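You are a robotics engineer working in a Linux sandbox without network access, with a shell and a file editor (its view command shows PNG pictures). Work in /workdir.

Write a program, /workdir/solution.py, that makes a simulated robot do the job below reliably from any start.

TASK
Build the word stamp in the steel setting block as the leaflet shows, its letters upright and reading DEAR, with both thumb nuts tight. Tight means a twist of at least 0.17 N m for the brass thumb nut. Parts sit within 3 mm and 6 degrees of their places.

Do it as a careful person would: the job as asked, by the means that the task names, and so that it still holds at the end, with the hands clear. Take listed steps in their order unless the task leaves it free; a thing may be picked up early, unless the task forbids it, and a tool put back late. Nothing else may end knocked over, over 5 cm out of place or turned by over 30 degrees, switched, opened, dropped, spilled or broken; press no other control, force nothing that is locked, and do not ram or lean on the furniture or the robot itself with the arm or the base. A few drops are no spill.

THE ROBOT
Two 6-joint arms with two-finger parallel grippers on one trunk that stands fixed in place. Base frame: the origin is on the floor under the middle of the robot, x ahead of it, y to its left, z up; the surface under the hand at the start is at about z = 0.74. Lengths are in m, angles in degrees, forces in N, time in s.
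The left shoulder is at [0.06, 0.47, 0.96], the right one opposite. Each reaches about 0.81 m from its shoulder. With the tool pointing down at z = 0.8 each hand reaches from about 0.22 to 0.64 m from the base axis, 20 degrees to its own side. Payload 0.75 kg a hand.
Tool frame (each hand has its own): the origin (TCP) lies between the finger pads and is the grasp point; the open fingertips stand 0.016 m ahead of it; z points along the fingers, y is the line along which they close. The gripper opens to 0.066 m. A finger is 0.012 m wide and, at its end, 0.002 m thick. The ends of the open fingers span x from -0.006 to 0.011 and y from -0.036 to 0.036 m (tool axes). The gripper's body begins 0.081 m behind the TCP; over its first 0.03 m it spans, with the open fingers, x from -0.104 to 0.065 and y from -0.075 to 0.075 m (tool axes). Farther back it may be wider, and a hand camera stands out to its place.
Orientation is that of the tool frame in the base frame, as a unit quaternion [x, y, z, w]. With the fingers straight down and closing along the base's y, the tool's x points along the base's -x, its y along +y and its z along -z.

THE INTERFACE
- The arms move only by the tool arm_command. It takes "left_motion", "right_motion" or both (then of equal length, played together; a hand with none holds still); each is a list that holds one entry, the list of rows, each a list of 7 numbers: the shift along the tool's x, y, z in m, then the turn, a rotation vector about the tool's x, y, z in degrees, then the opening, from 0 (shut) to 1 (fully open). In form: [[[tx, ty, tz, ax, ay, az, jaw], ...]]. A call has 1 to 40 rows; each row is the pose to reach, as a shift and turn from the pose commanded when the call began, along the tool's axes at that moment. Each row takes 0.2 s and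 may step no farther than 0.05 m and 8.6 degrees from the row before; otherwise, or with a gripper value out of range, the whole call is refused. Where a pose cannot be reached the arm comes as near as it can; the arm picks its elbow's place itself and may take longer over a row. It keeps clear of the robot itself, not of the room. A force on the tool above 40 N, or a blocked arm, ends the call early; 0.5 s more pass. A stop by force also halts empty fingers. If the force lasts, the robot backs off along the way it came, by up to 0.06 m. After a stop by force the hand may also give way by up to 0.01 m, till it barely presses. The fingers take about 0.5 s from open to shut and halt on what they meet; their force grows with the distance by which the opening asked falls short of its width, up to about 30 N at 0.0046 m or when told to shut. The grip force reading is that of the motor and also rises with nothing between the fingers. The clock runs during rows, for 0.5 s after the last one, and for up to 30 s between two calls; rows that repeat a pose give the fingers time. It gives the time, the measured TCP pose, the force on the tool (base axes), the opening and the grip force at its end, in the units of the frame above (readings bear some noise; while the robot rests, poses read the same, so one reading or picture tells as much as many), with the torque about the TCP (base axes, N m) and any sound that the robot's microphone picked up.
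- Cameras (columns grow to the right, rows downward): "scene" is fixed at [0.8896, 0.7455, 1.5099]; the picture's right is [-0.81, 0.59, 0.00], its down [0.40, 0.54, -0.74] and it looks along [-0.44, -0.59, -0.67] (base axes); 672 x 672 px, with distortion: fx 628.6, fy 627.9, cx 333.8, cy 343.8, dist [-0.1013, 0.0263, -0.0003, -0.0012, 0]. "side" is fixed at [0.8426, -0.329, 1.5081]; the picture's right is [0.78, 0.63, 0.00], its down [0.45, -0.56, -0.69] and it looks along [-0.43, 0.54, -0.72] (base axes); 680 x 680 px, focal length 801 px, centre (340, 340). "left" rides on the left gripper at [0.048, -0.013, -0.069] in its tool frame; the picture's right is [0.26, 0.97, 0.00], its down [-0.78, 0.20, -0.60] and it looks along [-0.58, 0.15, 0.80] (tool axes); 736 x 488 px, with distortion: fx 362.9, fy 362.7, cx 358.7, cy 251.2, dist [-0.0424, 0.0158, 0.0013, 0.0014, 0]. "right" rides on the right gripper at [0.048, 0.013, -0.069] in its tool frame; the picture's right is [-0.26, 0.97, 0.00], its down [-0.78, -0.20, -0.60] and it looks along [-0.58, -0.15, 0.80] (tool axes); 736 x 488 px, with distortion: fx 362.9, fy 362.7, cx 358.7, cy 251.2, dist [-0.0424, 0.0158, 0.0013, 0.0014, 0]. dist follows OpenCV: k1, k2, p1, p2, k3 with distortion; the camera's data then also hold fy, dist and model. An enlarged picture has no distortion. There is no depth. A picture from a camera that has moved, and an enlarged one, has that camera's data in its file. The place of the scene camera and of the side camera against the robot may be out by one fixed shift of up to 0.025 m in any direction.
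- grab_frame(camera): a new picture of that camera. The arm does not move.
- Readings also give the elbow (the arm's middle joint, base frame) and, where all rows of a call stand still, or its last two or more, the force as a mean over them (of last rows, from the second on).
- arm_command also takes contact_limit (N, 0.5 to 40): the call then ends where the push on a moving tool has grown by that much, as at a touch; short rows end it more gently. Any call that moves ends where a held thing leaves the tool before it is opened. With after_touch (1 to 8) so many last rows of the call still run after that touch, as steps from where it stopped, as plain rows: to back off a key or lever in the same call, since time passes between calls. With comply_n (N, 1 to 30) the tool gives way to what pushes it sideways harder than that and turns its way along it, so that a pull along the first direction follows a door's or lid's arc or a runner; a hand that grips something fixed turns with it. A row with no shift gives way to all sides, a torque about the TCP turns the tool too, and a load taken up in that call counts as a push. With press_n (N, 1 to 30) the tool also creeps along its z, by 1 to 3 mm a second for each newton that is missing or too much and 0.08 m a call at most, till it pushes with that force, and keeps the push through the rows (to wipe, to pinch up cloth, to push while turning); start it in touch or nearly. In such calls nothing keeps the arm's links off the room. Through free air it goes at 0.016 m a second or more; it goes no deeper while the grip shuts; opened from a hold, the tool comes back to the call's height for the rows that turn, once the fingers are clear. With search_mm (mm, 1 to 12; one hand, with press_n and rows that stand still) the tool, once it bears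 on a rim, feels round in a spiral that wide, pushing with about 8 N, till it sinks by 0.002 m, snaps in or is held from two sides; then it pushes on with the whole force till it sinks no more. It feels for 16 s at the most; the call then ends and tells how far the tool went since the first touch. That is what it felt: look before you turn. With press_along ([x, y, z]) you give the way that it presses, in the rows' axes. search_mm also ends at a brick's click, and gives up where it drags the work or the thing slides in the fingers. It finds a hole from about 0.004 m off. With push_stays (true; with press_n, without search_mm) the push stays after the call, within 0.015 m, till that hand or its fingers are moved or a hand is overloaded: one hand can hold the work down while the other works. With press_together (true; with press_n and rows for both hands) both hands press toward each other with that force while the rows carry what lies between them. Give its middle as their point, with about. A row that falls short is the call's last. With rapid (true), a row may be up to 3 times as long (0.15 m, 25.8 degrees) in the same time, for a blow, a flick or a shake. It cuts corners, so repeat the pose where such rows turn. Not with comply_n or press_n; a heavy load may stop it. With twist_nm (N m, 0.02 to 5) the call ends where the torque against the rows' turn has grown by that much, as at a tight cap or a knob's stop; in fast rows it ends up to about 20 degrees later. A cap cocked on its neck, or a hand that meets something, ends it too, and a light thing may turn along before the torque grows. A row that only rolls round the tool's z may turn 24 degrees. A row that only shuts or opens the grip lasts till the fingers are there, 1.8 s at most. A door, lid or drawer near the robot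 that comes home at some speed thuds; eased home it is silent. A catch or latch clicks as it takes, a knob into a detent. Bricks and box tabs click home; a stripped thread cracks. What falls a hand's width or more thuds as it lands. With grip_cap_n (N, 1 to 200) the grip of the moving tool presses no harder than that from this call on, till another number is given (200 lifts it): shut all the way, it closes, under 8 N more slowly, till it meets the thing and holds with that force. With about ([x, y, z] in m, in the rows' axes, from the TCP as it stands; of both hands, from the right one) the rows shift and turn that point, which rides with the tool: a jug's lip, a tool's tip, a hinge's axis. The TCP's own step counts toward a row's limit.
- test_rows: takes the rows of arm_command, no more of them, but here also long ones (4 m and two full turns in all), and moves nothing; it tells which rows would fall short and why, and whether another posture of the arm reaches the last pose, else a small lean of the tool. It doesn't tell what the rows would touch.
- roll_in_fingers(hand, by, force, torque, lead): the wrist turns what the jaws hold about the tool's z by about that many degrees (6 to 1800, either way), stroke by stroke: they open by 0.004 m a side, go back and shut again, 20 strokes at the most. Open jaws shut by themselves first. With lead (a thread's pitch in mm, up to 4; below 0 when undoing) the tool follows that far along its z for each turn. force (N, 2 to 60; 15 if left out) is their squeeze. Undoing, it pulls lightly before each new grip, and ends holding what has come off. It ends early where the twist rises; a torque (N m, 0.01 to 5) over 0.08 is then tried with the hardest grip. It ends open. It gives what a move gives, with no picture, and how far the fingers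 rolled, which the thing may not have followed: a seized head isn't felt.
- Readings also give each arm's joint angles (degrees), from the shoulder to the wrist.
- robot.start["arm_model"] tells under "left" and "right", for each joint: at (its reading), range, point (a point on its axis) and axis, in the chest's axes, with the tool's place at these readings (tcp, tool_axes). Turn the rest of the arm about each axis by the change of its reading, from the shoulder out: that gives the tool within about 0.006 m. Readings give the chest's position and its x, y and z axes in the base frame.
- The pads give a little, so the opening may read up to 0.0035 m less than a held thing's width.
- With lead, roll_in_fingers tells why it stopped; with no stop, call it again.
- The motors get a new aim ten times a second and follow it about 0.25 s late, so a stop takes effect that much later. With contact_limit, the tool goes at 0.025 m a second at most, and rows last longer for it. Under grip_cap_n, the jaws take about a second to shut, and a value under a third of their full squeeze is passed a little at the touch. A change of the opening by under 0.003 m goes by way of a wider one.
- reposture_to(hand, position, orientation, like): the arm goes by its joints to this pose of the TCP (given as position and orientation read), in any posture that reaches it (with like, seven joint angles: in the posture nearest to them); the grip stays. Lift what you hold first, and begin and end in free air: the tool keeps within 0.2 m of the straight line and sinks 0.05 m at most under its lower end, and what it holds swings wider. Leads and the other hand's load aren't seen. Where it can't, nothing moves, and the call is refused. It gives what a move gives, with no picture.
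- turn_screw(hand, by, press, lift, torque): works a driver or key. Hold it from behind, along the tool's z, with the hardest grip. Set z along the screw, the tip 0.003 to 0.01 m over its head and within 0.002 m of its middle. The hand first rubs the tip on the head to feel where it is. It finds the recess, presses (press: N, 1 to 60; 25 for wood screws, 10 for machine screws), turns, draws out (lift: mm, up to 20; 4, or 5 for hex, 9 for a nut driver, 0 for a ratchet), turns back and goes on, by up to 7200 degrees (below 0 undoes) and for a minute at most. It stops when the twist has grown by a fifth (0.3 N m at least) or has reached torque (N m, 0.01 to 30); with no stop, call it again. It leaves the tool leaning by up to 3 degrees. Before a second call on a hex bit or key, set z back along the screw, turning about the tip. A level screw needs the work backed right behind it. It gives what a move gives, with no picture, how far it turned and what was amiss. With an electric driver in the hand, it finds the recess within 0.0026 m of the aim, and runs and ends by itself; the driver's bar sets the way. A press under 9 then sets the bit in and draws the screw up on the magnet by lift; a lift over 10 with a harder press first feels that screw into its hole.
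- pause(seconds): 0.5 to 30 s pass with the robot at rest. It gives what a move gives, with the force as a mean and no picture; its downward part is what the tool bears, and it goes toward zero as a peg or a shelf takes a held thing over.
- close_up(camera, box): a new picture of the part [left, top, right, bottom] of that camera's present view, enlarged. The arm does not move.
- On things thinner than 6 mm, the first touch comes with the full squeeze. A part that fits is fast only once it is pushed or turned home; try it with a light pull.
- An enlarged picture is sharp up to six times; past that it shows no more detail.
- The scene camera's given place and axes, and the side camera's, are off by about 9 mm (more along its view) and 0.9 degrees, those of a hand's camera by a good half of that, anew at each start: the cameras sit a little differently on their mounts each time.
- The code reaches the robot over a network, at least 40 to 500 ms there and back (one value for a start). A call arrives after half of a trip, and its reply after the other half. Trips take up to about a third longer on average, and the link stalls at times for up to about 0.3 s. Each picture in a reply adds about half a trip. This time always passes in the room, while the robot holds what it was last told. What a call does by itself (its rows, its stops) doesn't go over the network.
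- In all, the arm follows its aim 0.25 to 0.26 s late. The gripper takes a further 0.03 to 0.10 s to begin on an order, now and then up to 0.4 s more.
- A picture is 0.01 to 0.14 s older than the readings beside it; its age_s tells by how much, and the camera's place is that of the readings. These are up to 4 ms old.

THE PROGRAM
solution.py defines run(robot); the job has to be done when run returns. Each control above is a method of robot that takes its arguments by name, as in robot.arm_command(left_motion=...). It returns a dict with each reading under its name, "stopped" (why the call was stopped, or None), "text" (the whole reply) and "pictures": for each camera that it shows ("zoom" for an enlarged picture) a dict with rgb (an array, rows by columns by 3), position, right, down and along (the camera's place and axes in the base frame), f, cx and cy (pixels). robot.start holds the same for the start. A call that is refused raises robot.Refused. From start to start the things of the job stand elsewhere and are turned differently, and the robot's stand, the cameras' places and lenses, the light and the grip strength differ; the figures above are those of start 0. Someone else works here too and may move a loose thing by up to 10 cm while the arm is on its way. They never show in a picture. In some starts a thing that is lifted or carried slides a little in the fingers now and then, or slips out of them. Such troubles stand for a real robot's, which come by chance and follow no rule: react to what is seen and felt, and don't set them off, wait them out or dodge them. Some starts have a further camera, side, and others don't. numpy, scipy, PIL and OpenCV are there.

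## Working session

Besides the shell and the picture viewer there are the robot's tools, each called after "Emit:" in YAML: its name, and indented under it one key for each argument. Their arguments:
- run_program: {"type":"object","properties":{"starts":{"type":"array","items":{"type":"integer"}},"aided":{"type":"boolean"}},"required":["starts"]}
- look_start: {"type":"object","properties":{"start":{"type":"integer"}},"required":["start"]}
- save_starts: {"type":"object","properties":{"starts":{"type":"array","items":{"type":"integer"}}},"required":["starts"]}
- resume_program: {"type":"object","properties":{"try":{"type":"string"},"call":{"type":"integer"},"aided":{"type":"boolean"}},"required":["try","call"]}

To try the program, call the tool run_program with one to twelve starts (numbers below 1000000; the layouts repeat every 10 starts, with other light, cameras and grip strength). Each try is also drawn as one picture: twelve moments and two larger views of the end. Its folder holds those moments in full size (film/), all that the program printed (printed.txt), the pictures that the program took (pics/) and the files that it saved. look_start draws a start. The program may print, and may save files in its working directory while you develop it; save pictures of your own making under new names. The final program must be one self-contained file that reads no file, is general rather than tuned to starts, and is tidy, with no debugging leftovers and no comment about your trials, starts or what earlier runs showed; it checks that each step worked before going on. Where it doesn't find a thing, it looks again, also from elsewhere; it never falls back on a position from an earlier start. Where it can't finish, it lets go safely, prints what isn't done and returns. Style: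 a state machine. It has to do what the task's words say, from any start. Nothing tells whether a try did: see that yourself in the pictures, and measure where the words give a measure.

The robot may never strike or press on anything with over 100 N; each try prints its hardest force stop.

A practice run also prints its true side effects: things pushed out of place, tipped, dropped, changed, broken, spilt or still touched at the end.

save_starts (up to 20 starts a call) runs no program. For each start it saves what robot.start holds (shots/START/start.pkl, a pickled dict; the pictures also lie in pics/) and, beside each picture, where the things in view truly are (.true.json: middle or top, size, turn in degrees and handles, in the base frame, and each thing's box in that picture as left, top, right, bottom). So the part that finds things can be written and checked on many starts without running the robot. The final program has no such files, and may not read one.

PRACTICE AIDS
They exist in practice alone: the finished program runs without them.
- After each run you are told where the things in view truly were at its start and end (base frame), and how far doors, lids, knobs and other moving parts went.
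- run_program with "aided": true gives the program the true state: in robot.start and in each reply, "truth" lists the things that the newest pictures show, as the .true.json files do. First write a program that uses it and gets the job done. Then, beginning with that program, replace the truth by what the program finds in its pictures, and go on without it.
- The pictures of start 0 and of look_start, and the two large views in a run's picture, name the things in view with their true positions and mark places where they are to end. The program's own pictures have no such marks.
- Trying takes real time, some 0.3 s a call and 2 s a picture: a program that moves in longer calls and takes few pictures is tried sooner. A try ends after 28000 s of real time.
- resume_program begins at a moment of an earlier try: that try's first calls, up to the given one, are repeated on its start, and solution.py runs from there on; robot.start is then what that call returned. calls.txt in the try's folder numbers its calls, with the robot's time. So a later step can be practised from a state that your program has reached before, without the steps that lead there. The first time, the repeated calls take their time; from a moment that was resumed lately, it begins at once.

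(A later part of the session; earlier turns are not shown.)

```bash
cd /workdir; cat src/a_geom.py src/b_vision.py src/c_kin.py
```

```text
import copy
import enum
import itertools

import cv2
import numpy as np
from scipy.spatial import ConvexHull
from scipy.spatial.transform import Rotation

MM = 1e-3
UP = np.array([0.0, 0.0, 1.0])


# ---------------------------------------------------------------- geometry

def pose(rot=None, at=(0, 0, 0)):
    out = np.eye(4)
    if rot is not None:
        out[:3, :3] = rot
    out[:3, 3] = at
    return out


def shift(x=0.0, y=0.0, z=0.0):
    return pose(None, (x, y, z))


def rotation(vector):
    return cv2.Rodrigues(np.asarray(vector, float))[0]


def rotvec(rot):
    return Rotation.from_matrix(rot[:3, :3]).as_rotvec()


def turn(axis, degrees):
    return pose(rotation(np.eye(3)['xyz'.index(axis)] * np.radians(degrees)))


def inv(t):
    return pose(t[:3, :3].T, -t[:3, :3].T @ t[:3, 3])


def apply(t, points):
    return np.asarray(points, float) @ t[:3, :3].T + t[:3, 3]


def unit(v):
    v = np.asarray(v, float)
    return v / np.maximum(np.linalg.norm(v, axis=-1, keepdims=True), 1e-12)


def wrap(degrees, period=360.0):
    return (degrees + period / 2) % period - period / 2


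def yaw_of(t):
    return np.degrees(np.arctan2(t[1, 0] - t[0, 1], t[0, 0] + t[1, 1]))


def angle_between(a, b):
    return np.degrees(np.arccos(np.clip(unit(a) @ unit(b), -1, 1)))


def swing(a, b):
    """The smallest rotation that takes direction a to direction b."""
    axis = np.cross(unit(a), unit(b))
    return rotation(unit(axis) * np.radians(angle_between(a, b)))


def step_of(t):
    """A pose as six numbers: shift and rotation vector."""
    return np.r_[t[:3, 3], rotvec(t)]


def pose_of(step):
    return pose(rotation(step[3:]), step[:3])


def adjoint(t):
    """Carries a small shift and turn from the frame t into the frame that t is given in."""
    rot = t[:3, :3]
    return np.block([[rot, np.cross(t[:3, 3], rot.T).T], [np.zeros((3, 3)), rot]])


def spread(mm, degrees):
    """The covariance of a pose from its standard errors along and about the three axes."""
    return np.diag(np.r_[np.ones(3) * mm * MM, np.ones(3) * np.radians(degrees)] ** 2)


class Solid:
    """A convex body."""

    BEVELS = unit([d for d in itertools.product((-2, -1, 0, 1, 2), repeat=3) if 2 in np.abs(d)])

    def __init__(self, points):
        self.points = np.asarray(points, float)
        self.low, self.high = self.points.min(axis=0), self.points.max(axis=0)
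        self.planes = np.unique(np.round(ConvexHull(self.points).equations, 6), axis=0)
        self.fence = np.vstack([self.planes, np.c_[self.BEVELS, -(self.points @ self.BEVELS.T).max(axis=0)]])

    def distance(self, points):
        return (points @ self.fence[:, :3].T + self.fence[:, 3]).max(axis=-1)

    def hides(self, eye, points, margin):
        """Which of the points lie behind the body, grown by margin, as seen from eye."""
        at_eye = self.planes[:, :3] @ eye + self.planes[:, 3] - margin
        rate = self.planes[:, :3] @ (points - eye).T + 1e-12
        cross = -at_eye[:, None] / rate
        return np.where(rate < 0, cross, 0).max(axis=0) < np.where(rate > 0, np.minimum(cross, 1), 1).min(axis=0)


def hull(points):
    return Solid(np.array(points, float) * MM)


def box(x0, x1, y0, y1, z0, z1):
    return hull(list(itertools.product((x0, x1), (y0, y1), (z0, z1))))


def drum(x, *rings):
    """An upright round body at x through rings (z, radius)."""
    around = np.linspace(0, 2 * np.pi, 12, endpoint=False)
    return hull([(x + r * np.cos(a), r * np.sin(a), z) for z, r in rings for a in around])


def outline(corners, z):
    """The closed chain of edges through corners (x, y) at height z."""
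    points = [(x, y, z) for x, y in corners]
    return [(points[i - 1], points[i]) for i in range(len(points))]


def rectangle(length, width, z, x=0.0):
    return outline([(x + i * length / 2, j * width / 2) for i, j in ((-1, -1), (1, -1), (1, 1), (-1, 1))], z)


def uprights(length, width, z0, z1):
    return [((i * length / 2, j * width / 2, z0), (i * length / 2, j * width / 2, z1))
            for i in (-1, 1) for j in (-1, 1)]


class Shape:
    """What a camera can see of a part, given in mm, with the origin in the middle of its foot.

    lines: straight edges; rings: level circles (x, z, radius); rods: upright round bodies whose
    flanks show (x, radius, z0, z1); balls: (z, radius); solids: convex bodies that hide edges.
    """

    def __init__(self, lines=(), rings=(), rods=(), balls=(), solids=()):
        self.lines = np.array(lines, float).reshape(-1, 2, 3) * MM
        self.rings, self.rods, self.balls = (np.array(v, float) * MM for v in (rings, rods, balls))
        self.solids = list(solids)

    def pieces(self, eye, length):
        """The edges as seen from eye, cut into pieces of about this length: middles and half spans."""
        lines = list(self.lines)
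        for x, radius, z0, z1 in self.rods:
            toward = eye[:2] - (x, 0)
            opening = np.arccos(min(1.0, radius / max(np.linalg.norm(toward), 1e-9)))
            for a in np.arctan2(toward[1], toward[0]) + np.array([opening, -opening]):
                lines.append(np.array([(x + radius * np.cos(a), radius * np.sin(a), z) for z in (z0, z1)]))
        circles = [(np.array([x, 0, z]), radius, np.eye(3)[0], np.eye(3)[1]) for x, z, radius in self.rings]
        for z, radius in self.balls:
            toward = eye - (0, 0, z)
            sine = radius / np.linalg.norm(toward)
            across = unit(np.cross(toward, (0.3, 0.9, 0.1)))
            circles.append(((0, 0, z) + toward * sine ** 2, radius * np.sqrt(1 - sine ** 2),
                            across, np.cross(unit(toward), across)))
        middles, spans = [], []
        for a, b in lines:
            count = max(1, int(round(np.linalg.norm(b - a) / length)))
            middles.append(a + (b - a) * ((np.arange(count) + 0.5) / count)[:, None])
            spans.append(np.tile((b - a) / count * 0.36, (count, 1)))
        for centre, radius, e1, e2 in circles:
            count = max(10, int(round(2 * np.pi * radius / length)))
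            a = np.linspace(0, 2 * np.pi, count, endpoint=False)[:, None]
            middles.append(centre + radius * (np.cos(a) * e1 + np.sin(a) * e2))
            spans.append(radius * min(0.12, 2.2 / count) * (np.cos(a) * e2 - np.sin(a) * e1))
        return np.vstack(middles), np.vstack(spans)


# ---------------------------------------------------------------- pictures and edge fitting

class Picture:
    """One picture with its lens. Points are given in the camera's own frame."""

    def __init__(self, data):
        self.rgb = np.asarray(data['rgb'], np.float32)
        self.height, self.width = self.rgb.shape[:2]
        self.f = np.array([data['f'], data.get('fy', data['f'])], float)
        self.centre = np.array([data['cx'], data['cy']], float) - 0.5
        self.dist = np.array(data.get('dist', np.zeros(5)), float)
        axes = np.array([data['right'], data['down'], data['along']], float).T
        self.given = pose(Rotation.from_matrix(axes).as_matrix(), data['position'])
        self.smooth = cv2.GaussianBlur(self.rgb, (0, 0), 0.6)

    def pixels(self, points):
        depth = np.maximum(points[..., 2], 1e-4)
        x, y = points[..., 0] / depth, points[..., 1] / depth
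        k1, k2, p1, p2, k3 = self.dist.tolist()
        r2 = np.minimum(x * x + y * y, 2.5)
        gain = 1 + r2 * (k1 + r2 * (k2 + r2 * k3))
        u = x * gain + 2 * p1 * x * y + p2 * (r2 + 2 * x * x)
        v = y * gain + 2 * p2 * x * y + p1 * (r2 + 2 * y * y)
        return np.stack([u, v], axis=-1) * self.f + self.centre

    def rays(self, pixels):
        lens = np.array([[self.f[0], 0, self.centre[0]], [0, self.f[1], self.centre[1]], [0, 0, 1]])
        flat = cv2.undistortPoints(np.asarray(pixels, float).reshape(-1, 1, 2), lens, self.dist)[:, 0]
        return np.c_[flat, np.ones(len(flat))]

    def inside(self, pixels, margin=3):
        u, v = pixels[..., 0], pixels[..., 1]
        return (u > margin) & (u < self.width - 1 - margin) & (v > margin) & (v < self.height - 1 - margin)

    def sample(self, pixels, image=None):
        grid = np.asarray(pixels, np.float32)
        flat = grid.reshape(grid.shape[0], -1, 2)
        image = self.smooth if image is None else image
        out = cv2.remap(image, flat, None, cv2.INTER_LINEAR, borderMode=cv2.BORDER_REPLICATE)
        return out.reshape(grid.shape[:-1] + image.shape[2:])


def directions(image, blur):
    """For each pixel the direction of its edge as a doubled angle, of length 1 on a clear edge."""
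    soft = cv2.GaussianBlur(image, (0, 0), max(0.6, blur / 2))
    add = np.ones((1, 3))
    gain = (max(1.0, blur / 1.5) / 4 / (25 + 0.12 * cv2.transform(soft, add))) ** 2
    gx, gy = cv2.Sobel(soft, -1, 1, 0), cv2.Sobel(soft, -1, 0, 1)
    xx, yy, xy = (cv2.transform(a * b, add) * gain for a, b in ((gx, gx), (gy, gy), (gx, gy)))
    total = xx + yy + 0.04
    return cv2.GaussianBlur(cv2.merge([(xx - yy) / total, 2 * xy / total]), (0, 0), blur)


def doubled(along):
    """The doubled angle of the normal to edges that run along these directions."""
    t = unit(along)
    return np.c_[t[:, 1] ** 2 - t[:, 0] ** 2, -2 * t[:, 0] * t[:, 1]]


def unhidden(points, bodies):
    """Which points (camera frame) are behind none of bodies: (solids, pose in the camera, margin)."""
    seen = points[:, 2] > 0.01
    for solids, place, margin in bodies:
        back = inv(place)
        local = apply(back, points)
        for solid in solids:
            seen &= ~solid.hides(back[:3, 3], local, margin)
    return seen


class Edges:
    """The visible edge pieces of a shape at a guessed pose, and the steps in the picture near each."""

    def __init__(self, picture, shape, place, others, reach, piece_px=11):
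        self.picture = picture
        eye = inv(place)[:3, 3]
        length = np.clip(piece_px * np.linalg.norm(eye - (0, 0, 0.015)) / picture.f[0], 1.5 * MM, 8 * MM)
        self.length = length
        middles, spans = shape.pieces(eye, length)
        facing = unhidden(apply(place, middles), [(shape.solids, place, -0.3 * MM)])
        self.possible = facing.sum()
        ends = [apply(place, middles + k * spans) for k in (-1, 1)]
        first, last = picture.pixels(ends[0]), picture.pixels(ends[1])
        keep = picture.inside(first) & picture.inside(last) & (np.linalg.norm(last - first, axis=1) > 1.5)
        keep &= facing & unhidden(ends[0], others) & unhidden(ends[1], others)
        self.index = np.flatnonzero(keep)
        self.points = middles[keep]
        self.count = len(self.points)
        if not self.count:
            return
        self.origin = picture.pixels(apply(place, self.points))
        self.half = half = (last - first)[keep] / 2
        self.normal = unit(half[:, ::-1] * (1, -1))
        self.offsets = np.arange(-reach, reach + 0.25, 0.5)
        wide = np.arange(-reach - 1, reach + 1.25, 0.5)
        grid = (self.origin[:, None, None] + wide[None, :, None, None] * self.normal[:, None, None]
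                + np.linspace(-1, 1, 7)[None, None, :, None] * half[:, None, None])
        profile = picture.sample(grid).mean(axis=2)
        step = np.linalg.norm(profile[:, 4:] - profile[:, :-4], axis=2)
        self.step = step / (25 + 0.35 * (profile[:, 4:] + profile[:, :-4]).mean(axis=2) / 2)
        middle, before, after = self.step[:, 1:-1], self.step[:, :-2], self.step[:, 2:]
        peak = (middle > before) & (middle >= after) & (middle > 0.08)
        self.strength = np.where(peak, middle / (middle + 0.35), 0)
        bend = np.minimum(before - 2 * middle + after, -1e-6)
        self.peaks = self.offsets[1:-1] + 0.5 * np.clip(0.5 * (before - after) / bend, -1, 1)

    def moved(self, points):
        """How far along their normals the pieces lie from where they were sought (camera frame)."""
        return ((self.picture.pixels(points) - self.origin) * self.normal).sum(axis=-1)

    def rates(self, place):
        """Pixels along the normals for each of the six small moves of the shape in its own frame."""
        now = self.moved(apply(place, self.points))
        return np.stack([(self.moved(apply(place @ pose_of(d), self.points)) - now) / 1e-5
                         for d in np.eye(6) * 1e-5], axis=1), now

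    def match(self, now, sigma):
        """For each piece the way to the likeliest step in the picture, and its weight."""
        gap = self.peaks - now[:, None]
        score = self.strength / (1 + (gap / sigma) ** 2) ** 2
        best = score.argmax(axis=1)
        rows = np.arange(self.count)
        return gap[rows, best], score[rows, best]


def hunt(picture, shape, place, cov, others):
    """The pose near place whose edges lie best on the picture's, from a cloud of tries that shrinks."""
    edges = Edges(picture, shape, place, others, 2, piece_px=9)
    if edges.count < 8:
        return place
    pick = np.linspace(0, edges.count - 1, min(edges.count, 140)).astype(int)
    points, normals, origin = edges.points[pick], doubled(edges.half[pick]), edges.origin[pick]
    root = np.linalg.cholesky(cov)
    levers = np.array([((d[:3] + np.cross(d[3:], points)) @ place[:3, :3].T).ravel() for d in np.eye(6)])

    def project(tries):
        moved = (tries @ root.T @ levers).reshape(len(tries), -1, 3) + apply(place, points)
        return picture.pixels(moved.astype(np.float32))

    random = np.random.default_rng(0)
    tries = np.vstack([np.zeros(6), random.standard_normal((3000, 6)) * 1.3])
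    scatter = np.sqrt(((project(tries[:100]) - origin) ** 2).sum(axis=2).mean())
    width = 1.3
    while scatter > 2.5:
        field = directions(picture.rgb, min(max(1.0, scatter / 6), 6.0))
        pixels = project(tries)
        found = picture.sample(pixels, field) * picture.inside(pixels)[..., None]
        score = found.reshape(len(tries), -1) @ normals.ravel() / len(points)
        best = tries[np.argsort(0.002 * (tries ** 2).sum(axis=1) - score)[:30]]
        scatter, width = scatter / 2.2, width / 2.2
        tries = np.vstack([best, np.repeat(best, 50, axis=0) + random.standard_normal((1500, 6)) * width])
    return place @ pose_of(root @ tries[0])


class Sight:
    """The pose of a shape in a picture, fitted to its edges from start under a prior (place, cov).

    score is the share of its visible edges that were found, share how much of it is in view. The
    picture alone asks for the move d from self.place that makes d'.info.d / 2 - pull.d smallest.
    """

    def __init__(self, picture, shape, place, cov, start, others):
        self.place, self.score, self.share, self.count = start, 0.0, 0.0, 0
        firmness = np.linalg.inv(cov)
        for reach, sigma in ((9, 3.5), (6, 2.0), (4, 1.0), (3, 0.8)):
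            edges = Edges(picture, shape, self.place, others, reach)
            if edges.count < 8:
                return
            rates, now = edges.rates(self.place)
            off, move = step_of(inv(place) @ self.place), np.zeros(6)
            for _ in range(5):
                gap, weight = edges.match(now + rates @ move, sigma)
                self.info = rates.T @ (rates * weight[:, None]) * 3
                ask = rates.T @ (weight * gap) * 3 - firmness @ (off + move)
                move += np.linalg.solve(self.info + firmness, ask)
            self.place = self.place @ pose_of(move)
        self.pull = firmness @ (off + move)
        self.score = np.mean((np.abs(gap) < 1.2) & (weight > 0.1))
        self.count, self.share = edges.count, edges.count / edges.possible


def scan(picture, look, table, bounds, others, keep):
    """Likely poses (camera frame) of a part that stands on the plane table, within bounds of it.

    The picture is laid flat at the height of the part's face, and the face's edges are tried there.
    """
    middles, spans = look.shape.pieces(np.array([0.0, 0.0, 1.0]), look.grain * MM)
    flat = (np.abs(middles[:, 2] - look.face * MM) < 1e-6) & (spans[:, 2] == 0)
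    grain = look.grain * MM
    middles, spans = middles[flat, :2] / grain, spans[flat, :2]
    half = int(np.linalg.norm(middles, axis=1).max()) + 2
    xs, ys = (np.arange(low - half * grain, high + half * grain, grain) for low, high in bounds)
    grid = apply(table, np.dstack([*np.meshgrid(xs, ys), np.full((len(ys), len(xs)), look.face * MM)]))
    pixels = picture.pixels(grid)
    seen = picture.inside(pixels) & (grid[..., 2] > 0.4 * np.linalg.norm(grid, axis=2))
    sparse = grid[::4, ::4]
    free = unhidden(sparse.reshape(-1, 3), others).reshape(sparse.shape[:2]).astype(np.uint8)
    seen &= cv2.resize(cv2.erode(free, None), None, fx=4, fy=4)[:len(ys), :len(xs)] > 0
    if not seen.any():
        return []
    rows, columns = np.nonzero(seen)
    top, left = max(rows.min() - 2 * half, 0), max(columns.min() - 2 * half, 0)
    crop = np.s_[top:rows.max() + 2 * half + 1, left:columns.max() + 2 * half + 1]
    shrink = grain * picture.f[0] / np.median(np.linalg.norm(grid[seen], axis=1))
    source = cv2.GaussianBlur(picture.rgb, (0, 0), max(0.3, 0.4 * shrink))
    field = directions(picture.sample(pixels[crop], source), 0.8) * seen[crop][..., None]
    best = best_yaw = None
    for yaw in look.yaws:
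        rot = turn('z', yaw)[:2, :2]
        cells = np.rint(middles @ rot.T).astype(int) + half
        stencil = np.zeros((2 * half + 1, 2 * half + 1, 2), np.float32)
        np.add.at(stencil, (cells[:, 1], cells[:, 0]), doubled(spans @ rot.T))
        response = cv2.matchTemplate(field, stencil, cv2.TM_CCORR) / len(cells)
        if best is None:
            best, best_yaw = response, np.zeros(response.shape)
        best_yaw[response > best] = yaw
        best = np.maximum(best, response)
    found = []
    while len(found) < keep and best.max() > look.faintest:
        row, column = np.unravel_index(best.argmax(), best.shape)
        found.append(table @ shift(xs[left + column + half], ys[top + row + half]) @ turn('z', best_yaw[row, column]))
        cv2.circle(best, (int(column), int(row)), int(0.012 / grain), 0, -1)
    return found


# ---------------------------------------------------------------- kinematics

SIDES = {'left': 1, 'right': -1}
UPPER_ARM, FOREARM, HAND = (0.05967, 0.3), 0.3, 0.1997
STRETCH = np.hypot(*UPPER_ARM) + FOREARM
LIMITS = np.array([(-175, 175), (-104, 70), (2, 178), (-175, 175), (-105, 126), (-175, 175)], float)


def shoulder_of(sign):
    return np.array([0.06, 0.47 * sign, 0.96])


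def links(sign, q):
    """The frames of shoulder, elbow, wrist and tool at joint angles q."""
    shoulder = pose(None, shoulder_of(sign)) @ turn('z', -sign * q[0]) @ turn('y', q[1])
    elbow = shoulder @ shift(UPPER_ARM[0], 0, UPPER_ARM[1]) @ turn('y', q[2] - 90)
    wrist = elbow @ shift(FOREARM) @ turn('x', -sign * q[3]) @ turn('y', q[4])
    return shoulder, elbow, wrist, wrist @ shift(HAND) @ turn('x', -sign * q[5]) @ turn('y', 90)


def tool_at(sign, q):
    return links(sign, q)[3]


def joints_for(sign, tool):
    """The joint angles for a tool pose with the elbow up; a wrist out of reach is drawn in."""
    to_wrist = tool[:3, 3] - HAND * tool[:3, 2] - shoulder_of(sign)
    upper, bend = np.hypot(*UPPER_ARM), np.arctan2(*UPPER_ARM)
    far = min(np.linalg.norm(to_wrist), STRETCH)
    at_shoulder = np.arccos(np.clip((upper ** 2 + far ** 2 - FOREARM ** 2) / (2 * upper * far), -1, 1))
    at_elbow = np.arccos(np.clip((far ** 2 - upper ** 2 - FOREARM ** 2) / (2 * upper * FOREARM), -1, 1))
    q = np.degrees([-sign * np.arctan2(to_wrist[1], to_wrist[0]),
                    np.arctan2(np.hypot(*to_wrist[:2]), to_wrist[2]) - at_shoulder - bend, at_elbow + bend])
    m = inv(turn('z', -sign * q[0]) @ turn('y', q[1] + q[2] - 90)) @ tool @ turn('y', -90)
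    return np.r_[q, np.degrees([-sign * np.arctan2(m[1, 0], -m[2, 0]), np.arccos(np.clip(m[0, 0], -1, 1)),
                                -sign * np.arctan2(m[0, 1], m[0, 2])])]


def jacobian(sign, q):
    """The tool's shift (m) and turn (rad), in base axes, for one radian of each joint."""
    shoulder, elbow, wrist, tool = links(sign, q)
    axes = np.array([-sign * UP, shoulder[:3, 1], elbow[:3, 1], -sign * elbow[:3, 0], wrist[:3, 1], -sign * wrist[:3, 0]])
    points = np.array([f[:3, 3] for f in (shoulder, shoulder, elbow, elbow, wrist, wrist)])
    return np.vstack([np.cross(axes, tool[:3, 3] - points).T, axes.T])


def hanging(at, yaw):
    """The tool pointing down at this place; at yaw 0 its camera looks along the base's x."""
    return pose(None, at) @ turn('z', yaw) @ turn('y', 180)
```

```bash
cd /workdir; cat src/d_parts.py src/e_belief.py
```

```text
# ---------------------------------------------------------------- the parts (mm)

WORD = 'DEAR'
PITCH, STUD_X = 21.5, 54.0
POCKET_FLOOR, FRAME_TOP, STUD_TIP = 9.5, 13.8, 50.0
LETTER_NECK, LETTER_TOP, PLATE_TOP, NUT_TOP = 17.0, 31.0, 9.7, 14.0
LETTER_SEAT = FRAME_TOP - LETTER_NECK
PLATE_SEAT = LETTER_SEAT + LETTER_TOP
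NUT_SEAT = PLATE_SEAT + PLATE_TOP
FINGERTIP = 16.0
FOOT_BAR = [(-6.7, -10.1), (6.7, -10.1), (6.7, -8.55), (-6.7, -8.55)]
GLYPHS = {
    'D': [[(-5.3, 7.8), (-5.3, -5.2), (0.8, -5.2), (2.6, -4.8), (4.2, -3.9), (5.9, -1.7), (6.4, 0.6), (6.2, 3.4),
           (5.0, 5.7), (3.8, 6.8), (1.9, 7.5), (-0.6, 7.8)],
          [(-2.6, 5.8), (-0.1, 5.8), (2.3, 5.0), (3.4, 3.7), (3.8, 1.3), (3.4, -1.0), (1.5, -2.9), (-0.7, -3.2),
           (-2.6, -3.2)]],
    'E': [[(-4.9, 7.8), (-4.9, -5.2), (5.9, -5.2), (5.9, -3.2), (-2.2, -3.2), (-2.2, 0.4), (4.9, 0.4), (4.9, 2.4),
           (-2.2, 2.4), (-2.2, 5.8), (5.5, 5.8), (5.5, 7.8)]],
    'A': [[(-1.5, 7.7), (-6.3, -5.3), (-3.6, -5.3), (-2.4, -2.0), (2.6, -2.0), (3.8, -5.3), (6.5, -5.3), (1.7, 7.7)],
          [(0.1, 5.7), (2.0, 0.0), (-1.8, 0.0)]],
    'R': [[(-5.7, 7.7), (-5.7, -5.3), (-3.0, -5.3), (-3.0, -0.4), (0.3, -0.4), (3.4, -5.3), (6.3, -5.3), (2.9, 0.1),
           (4.9, 1.3), (5.7, 2.7), (5.7, 4.6), (5.0, 6.2), (4.0, 7.0), (2.0, 7.7)],
          [(-3.0, 5.6), (1.9, 5.5), (2.9, 4.5), (2.9, 2.9), (1.7, 1.8), (-3.0, 1.8)]],
}


class Look:
    """How to find one sort of part.

    face: the height of its top face; spots: points on that face; paint(colours, which): whether the
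    colours at those spots that show suit it; period: the turn after which it looks the same; grain
    (mm) and yaw_step: how finely to scan; faintest: the least answer of a scan that is followed up.
    """

    def __init__(self, shape, face, spots, paint, period, grain, yaw_step, faintest):
        self.yaws, self.surest = np.arange(0, period, yaw_step), 0.5
        self.shape, self.face, self.paint = shape, face, paint
        self.spots = np.array([(x, y, face) for x, y in spots]) * MM
        self.period, self.grain, self.yaw_step, self.faintest = period, grain, yaw_step, faintest
        self.corners = np.vstack([solid.points for solid in shape.solids])
        self.size = np.ptp(self.corners[:, :2], axis=0).max()


def grey(colours, _):
    return np.median(np.ptp(colours, axis=1) / (colours.max(axis=1) + 25)) < 0.3


def red(colours, _):
    r, g, b = colours.T + 5
    return np.mean((r > 1.3 * g) & (g - b < 0.15 * (r - b))) > 0.6


def brass(colours, _):
    r, g, b = colours.T + 5
    return np.mean((g - b > 0.55 * (r - b)) & (g < 1.12 * r) & (b < 0.92 * g)) > 0.6


def block_look():
    lines = (rectangle(160, 62, 16) + rectangle(160, 62, 2.7) + uprights(160, 62, 2.7, 16)
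             + rectangle(132, 40.8, 16) + rectangle(86, 22.5, POCKET_FLOOR))
    solids = [box(-80, 80, 20, 31, 2.7, 16), box(-80, 80, -31, -20, 2.7, 16), box(65.6, 80, -31, 31, 2.7, 16),
              box(-80, -65.6, -31, 31, 2.7, 16), box(-80, 80, -31, 31, 2.7, 9)]
    spots = itertools.product(range(-70, 71, 14), (-26, 26))
    return Look(Shape(lines, solids=solids), 16, spots, grey, 180, 2.5, 3, 0.13)


def frame_look():
    lines = rectangle(130, 38, FRAME_TOP) + rectangle(130, 38, 0) + uprights(130, 38, 0, FRAME_TOP)
    for slot in range(4):
        lines += rectangle(18.3, 20, FRAME_TOP, (slot - 1.5) * PITCH)
    studs = (-STUD_X, STUD_X)
    solids = [box(-65, 65, -19, 19, 0, FRAME_TOP)] + [drum(x, (0, 3), (45, 3), (STUD_TIP, 1.2)) for x in studs]
    shape = Shape(lines, rods=[(x, 3, 16, 44) for x in studs], solids=solids)
    return Look(shape, FRAME_TOP, itertools.product(range(-60, 61, 12), (-15, 15)), grey, 180, 2.0, 3, 0.13)


def letter_look(letter):
    lines = (rectangle(19.6, 24, LETTER_TOP) + rectangle(20, 24, LETTER_NECK) + uprights(20, 24, LETTER_NECK, 30)
             + rectangle(16, 17.8, 2.3) + uprights(16, 17.8, 2.3, LETTER_NECK))
    strokes = GLYPHS[letter] + [FOOT_BAR]
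    for stroke in strokes:
        lines += outline(stroke, LETTER_TOP)
    spots = list(itertools.product(np.arange(-8, 8.1, 1), np.arange(-10.3, 10, 1)))
    inked = np.array([sum(cv2.pointPolygonTest(np.float32(s), p, False) > 0 for s in strokes) % 2 for p in spots])

    def printed(colours, which):
        light = colours.mean(axis=1)
        return light.std() > 8 and inked[which].std() > 0 and np.corrcoef(light, inked[which])[0, 1] < -0.72

    solids = [box(-10, 10, -12, 12, LETTER_NECK, LETTER_TOP), box(-8, 8, -8.9, 8.9, 0, LETTER_NECK)]
    return Look(Shape(lines, solids=solids), LETTER_TOP, spots, printed, 360, 1.0, 12, 0.15)


def handle_look():
    lines = rectangle(130, 28, PLATE_TOP) + rectangle(130, 28, 0) + uprights(130, 28, 0, PLATE_TOP)
    knob = drum(0, *[(43.8 + 13.2 * np.sin(a), 13.2 * np.cos(a)) for a in np.radians([-70, -35, 0, 35, 70])])
    shape = Shape(lines, rings=[(x, PLATE_TOP, 3.3) for x in (-STUD_X, STUD_X)], balls=[(43.8, 13.2)],
                  solids=[box(-65, 65, -14, 14, 0, PLATE_TOP), drum(0, (0, 10), (35, 8)), knob])
    return Look(shape, PLATE_TOP, itertools.product(range(-60, 61, 12), (-10, 10)), red, 180, 2.0, 3, 0.13)


def nut_look():
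    shape = Shape(rings=[(0, NUT_TOP, 11.95), (0, NUT_TOP, 3.35), (0, 4, 12.4)], rods=[(0, 12.5, 5, 13)],
                  solids=[drum(0, (4, 12.3), (NUT_TOP, 12.0))])
    spots = [(r * np.cos(a), r * np.sin(a)) for r in (6, 9.5) for a in np.radians(np.arange(0, 360, 30))]
    return Look(shape, NUT_TOP, spots, brass, 1, 1.0, 1, 0.2)


def leaflet_look():
    ends = (-200, 200)
    lines = rectangle(400, 194, 4) + [((x, -97, 4), (x, 54.6, 265)) for x in ends]
    board = hull([(x, y + back, z) for x in ends for y, z in ((-97, 4), (54.6, 265)) for back in (0, 2)])
    props = hull([(x, y, z) for x in (-135, 135) for y, z in ((-94, 4), (85, 4), (25, 205))])
    spots = itertools.product((-190, -175, -160, 160, 175, 190), range(-80, 90, 20))
    look = Look(Shape(lines, solids=[board, props, box(-200, 200, -97, 97, 0, 4)]), 4, spots, grey, 360, 4, 3, 0.05)
    look.yaws, look.surest = np.arange(-120, -59, 3), 0.75
    return look


def fingers_shape(opening):
    """The two fingers in the tool frame at this opening (m)."""
    lines, solids = [], []
    for sign in (-1, 1):
        def at(x, y, z):
            return x, sign * (opening / MM / 2 - 0.15 + y), z

        front, outer, back = at(9, 0, 16), at(9, 1.7, 16), at(-0.9, 0, 16)
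        lines += [(front, outer), (front, back), (outer, at(17.5, 18.1, -24)), (back, at(-14.5, 3.7, -24))]
        waist = [at(x, y, -34) for x in (19.6, -18) for y in (4.6, 22.3)]
        root = [at(x, y, z) for x in (29, -27) for y in (6, 27) for z in (-47, -62)]
        solids += [hull([front, outer, back, at(-0.9, 1.7, 16)] + waist), hull(waist + root)]
    return Shape(lines, solids=solids)


class Hold:
    """A way to grip a part: the fingertips reach deep mm past the point at, with this turn and lean."""

    def __init__(self, at, deep, yaw, lean, width, cost=0.0, final=True):
        self.tool = (shift(*np.multiply(at, MM)) @ turn('z', yaw) @ turn('y', 180 + lean)
                     @ shift(z=(deep - FINGERTIP) * MM))
        self.width, self.cost, self.final = width * MM, cost, final


class Part:
    """A thing of the job. mouth: how far (mm) over its seat it first meets what it goes into."""

    def __init__(self, name, look, holds=(), mouth=0.0):
        self.name, self.look, self.holds, self.mouth = name, look, holds, mouth * MM
        self.bulk, self.berth = look.shape.solids, 0.0

    def __repr__(self):
        return self.name


def make_parts():
    """The block, the frame, the handle, the letters in their order, the two nuts and the leaflet."""
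    leans = (0, -10, 10, -20, 20, -30, 30, -40, 40)
    block = Part('setting block', block_look(),
                 [Hold((x, 0, 10), 4, yaw, lean, 62, abs(x) / 60)
                  for x in (0, -25, 25, -50, 50) for yaw in (0, 180) for lean in leans])
    frame = Part('frame', frame_look(),
                 [Hold((x, 0, 10), 3.5, yaw, lean, 38, abs(x) / 25)
                  for x in (0, -20, 20) for yaw in (0, 180) for lean in leans], mouth=16 - POCKET_FLOOR)
    handle = Part('handle', handle_look(),
                  [Hold((x, 0, 6), 3.5, yaw, lean, 28) for x, yaw in ((-18, 0), (18, 180)) for lean in leans],
                  mouth=STUD_TIP - PLATE_SEAT)
    letter_holds = [Hold((0, 0, 24), 4.5, yaw, lean, 20 if yaw % 180 else 24, final=not yaw % 180)
                    for yaw in (0, 90, 180, 270) for lean in leans]
    letters = [Part('letter ' + letter, letter_look(letter), letter_holds, mouth=FRAME_TOP - LETTER_SEAT)
               for letter in WORD]
    nut, nut_holds = nut_look(), [Hold((0, 0, 9), 4.5, yaw, lean, 25, final=not lean)
                                  for yaw in range(0, 360, 30) for lean in (0, -12, 12, -22, 22, -32, 32)]
    nuts = [Part(name + ' nut', nut, nut_holds, mouth=STUD_TIP - NUT_SEAT) for name in ('first', 'second')]
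    leaflet = Part('leaflet', leaflet_look())
    leaflet.bulk = [hull([(x, y, z) for x in (-200, 200) for y, z in ((-99, 0), (97, 0), (97, 4), (55, 266))])]
    leaflet.berth = 4 * MM
    return [block, frame, handle] + letters + nuts + [leaflet]


# ---------------------------------------------------------------- what is known

TABLE_Z = 0.74
TABLE = 'table'
JOINT_DOUBT = np.array([0.7, 0.6, 0.6, 3.0, 3.0, 4.5])
STAND_DOUBT = spread((5, 5, 3), (0.35, 0.35, 0))
WANDER = spread(0.5, 0.12)
ON_TABLE = spread((40, 40, 0.1), (0.1, 0.1, 20))


class Belief:
    """A Kalman filter over the arms' stands and joint offsets, the hand cameras' mounts and the parts' poses.

    Each arm also has a small pose error, its wander, that fades as the arm moves on. A part rests on
    the table, on another part or in a hand (named by its side), and its pose is kept relative to that.
    """

    def __init__(self, parts):
        keys = list(itertools.product(SIDES, ('stand', 'joints', 'mount', 'wander'))) + [TABLE] + list(parts)
        self.slot = {key: slice(6 * i, 6 * i + 6) for i, key in enumerate(keys)}
        self.x = np.zeros(6 * len(keys))
        self.cov = np.zeros((len(self.x), len(self.x)))
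        self.support, self.base, self.joints = {}, {}, {}
        self.reset(TABLE, spread((0, 0, 2), 0))
        for side in SIDES:
            self.reset((side, 'stand'), STAND_DOUBT)
            self.reset((side, 'joints'), np.diag(np.radians(JOINT_DOUBT) ** 2))
            self.reset((side, 'mount'), spread(5, 0.45))
            self.reset((side, 'wander'), WANDER)

    def copy(self):
        twin = copy.copy(self)
        for name in ('x', 'cov', 'support', 'base', 'joints'):
            setattr(twin, name, getattr(self, name).copy())
        return twin

    def reset(self, key, cov):
        slot = self.slot[key]
        self.x[slot] = self.cov[slot] = self.cov[:, slot] = 0
        self.cov[slot, slot] = cov

    def loosen(self, key, cov):
        self.cov[self.slot[key], self.slot[key]] += cov

    def seat(self, part, support, place, cov):
        """From now on the part rests on support, at place in its frame."""
        self.support[part], self.base[part] = support, place
        self.reset(part, cov)

    def forget(self, part):
        self.support.pop(part, None)

    def knows(self, part):
        return part == TABLE or part in SIDES or (part in self.support and self.knows(self.support[part]))

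    def arm_at(self, side, q):
        """Takes note of an arm's joint readings."""
        if side in self.joints:
            way = step_of(inv(tool_at(SIDES[side], self.joints[side])) @ tool_at(SIDES[side], q))
            kept = np.exp(-(np.linalg.norm(way[:3]) + 0.1 * np.linalg.norm(way[3:])) / 0.15)
            slot = self.slot[side, 'wander']
            self.x[slot] *= kept
            self.cov[slot] *= kept
            self.cov[:, slot] *= kept
            self.cov[slot, slot] += WANDER * (1 - kept ** 2)
        self.joints[side] = q

    def stand(self, side):
        shoulder = shift(*shoulder_of(SIDES[side]))
        return shoulder @ pose_of(self.x[self.slot[side, 'stand']]) @ inv(shoulder)

    def tool(self, side, q):
        """Where the tool truly is at joint readings q."""
        tool = self.stand(side) @ tool_at(SIDES[side], q + np.degrees(self.x[self.slot[side, 'joints']]))
        wander = self.x[self.slot[side, 'wander']]
        return pose(rotation(wander[3:]) @ tool[:3, :3], tool[:3, 3] + wander[:3])

    def readings_for(self, side, tool):
        """The joint readings at which the tool truly has this pose."""
        wander = self.x[self.slot[side, 'wander']]
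        plain = inv(self.stand(side)) @ pose(rotation(-wander[3:]) @ tool[:3, :3], tool[:3, 3] - wander[:3])
        return joints_for(SIDES[side], plain) - np.degrees(self.x[self.slot[side, 'joints']])

    def locate(self, key):
        """The pose in the base frame of a hand, a camera, the table or a part, and its rates by the state."""
        if key in SIDES:
            place = self.tool(key, self.joints[key])
            rates, carry = np.zeros((6, len(self.x))), adjoint(shift(*place[:3, 3]))
            true_q = self.joints[key] + np.degrees(self.x[self.slot[key, 'joints']])
            rates[:, self.slot[key, 'stand']] = adjoint(shift(*shoulder_of(SIDES[key])))
            rates[:, self.slot[key, 'joints']] = carry @ jacobian(SIDES[key], true_q)
            rates[:, self.slot[key, 'wander']] = carry
            return place, rates
        if key == TABLE:
            under, rates = shift(z=TABLE_Z), np.zeros((6, len(self.x)))
        else:
            under, rates = self.locate(self.support[key])
            under = under @ self.base[key]
        step = self.x[self.slot[key]]
        rates[:, self.slot[key]] = adjoint(under @ shift(*step[:3]))
        return under @ pose_of(step), rates

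    def place(self, key):
        return self.locate(key)[0]

    def between(self, a, b):
        """The pose of b in the frame of a, and the rates of its small moves in its own frame."""
        (first, first_rates), (second, second_rates) = self.locate(a), self.locate(b)
        return inv(first) @ second, adjoint(inv(second)) @ (second_rates - first_rates)

    def expect(self, a, b):
        place, rates = self.between(a, b)
        return place, rates @ self.cov @ rates.T

    def learn(self, camera, key, sight, size):
        """Takes in a sight of a thing of this size; tells how surprising it was (chi squared)."""
        eye = inv(sight.place)[:3, 3]
        floor = spread(0.1, np.degrees(0.2 * MM / size))
        floor[:3, :3] += np.outer(eye, eye) * (0.12 * MM / size) ** 2
        soften = np.linalg.inv(np.eye(6) + sight.info @ floor)
        info, pull = soften @ sight.info, soften @ sight.pull
        prior = self.x.copy()
        for _ in range(4):
            place, rates = self.between(camera, key)
            off = step_of(inv(sight.place) @ place) + rates @ (prior - self.x)
            cov = rates @ self.cov @ rates.T
            share = np.linalg.inv(np.eye(6) + info @ cov)
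            ask = share @ (pull - info @ off)
            self.x = prior + self.cov @ rates.T @ ask
        gain = self.cov @ rates.T
        self.cov = self.cov - gain @ share @ info @ gain.T
        self.cov = (self.cov + self.cov.T) / 2
        return ask @ (cov + np.linalg.inv(info + np.eye(6))) @ ask
```

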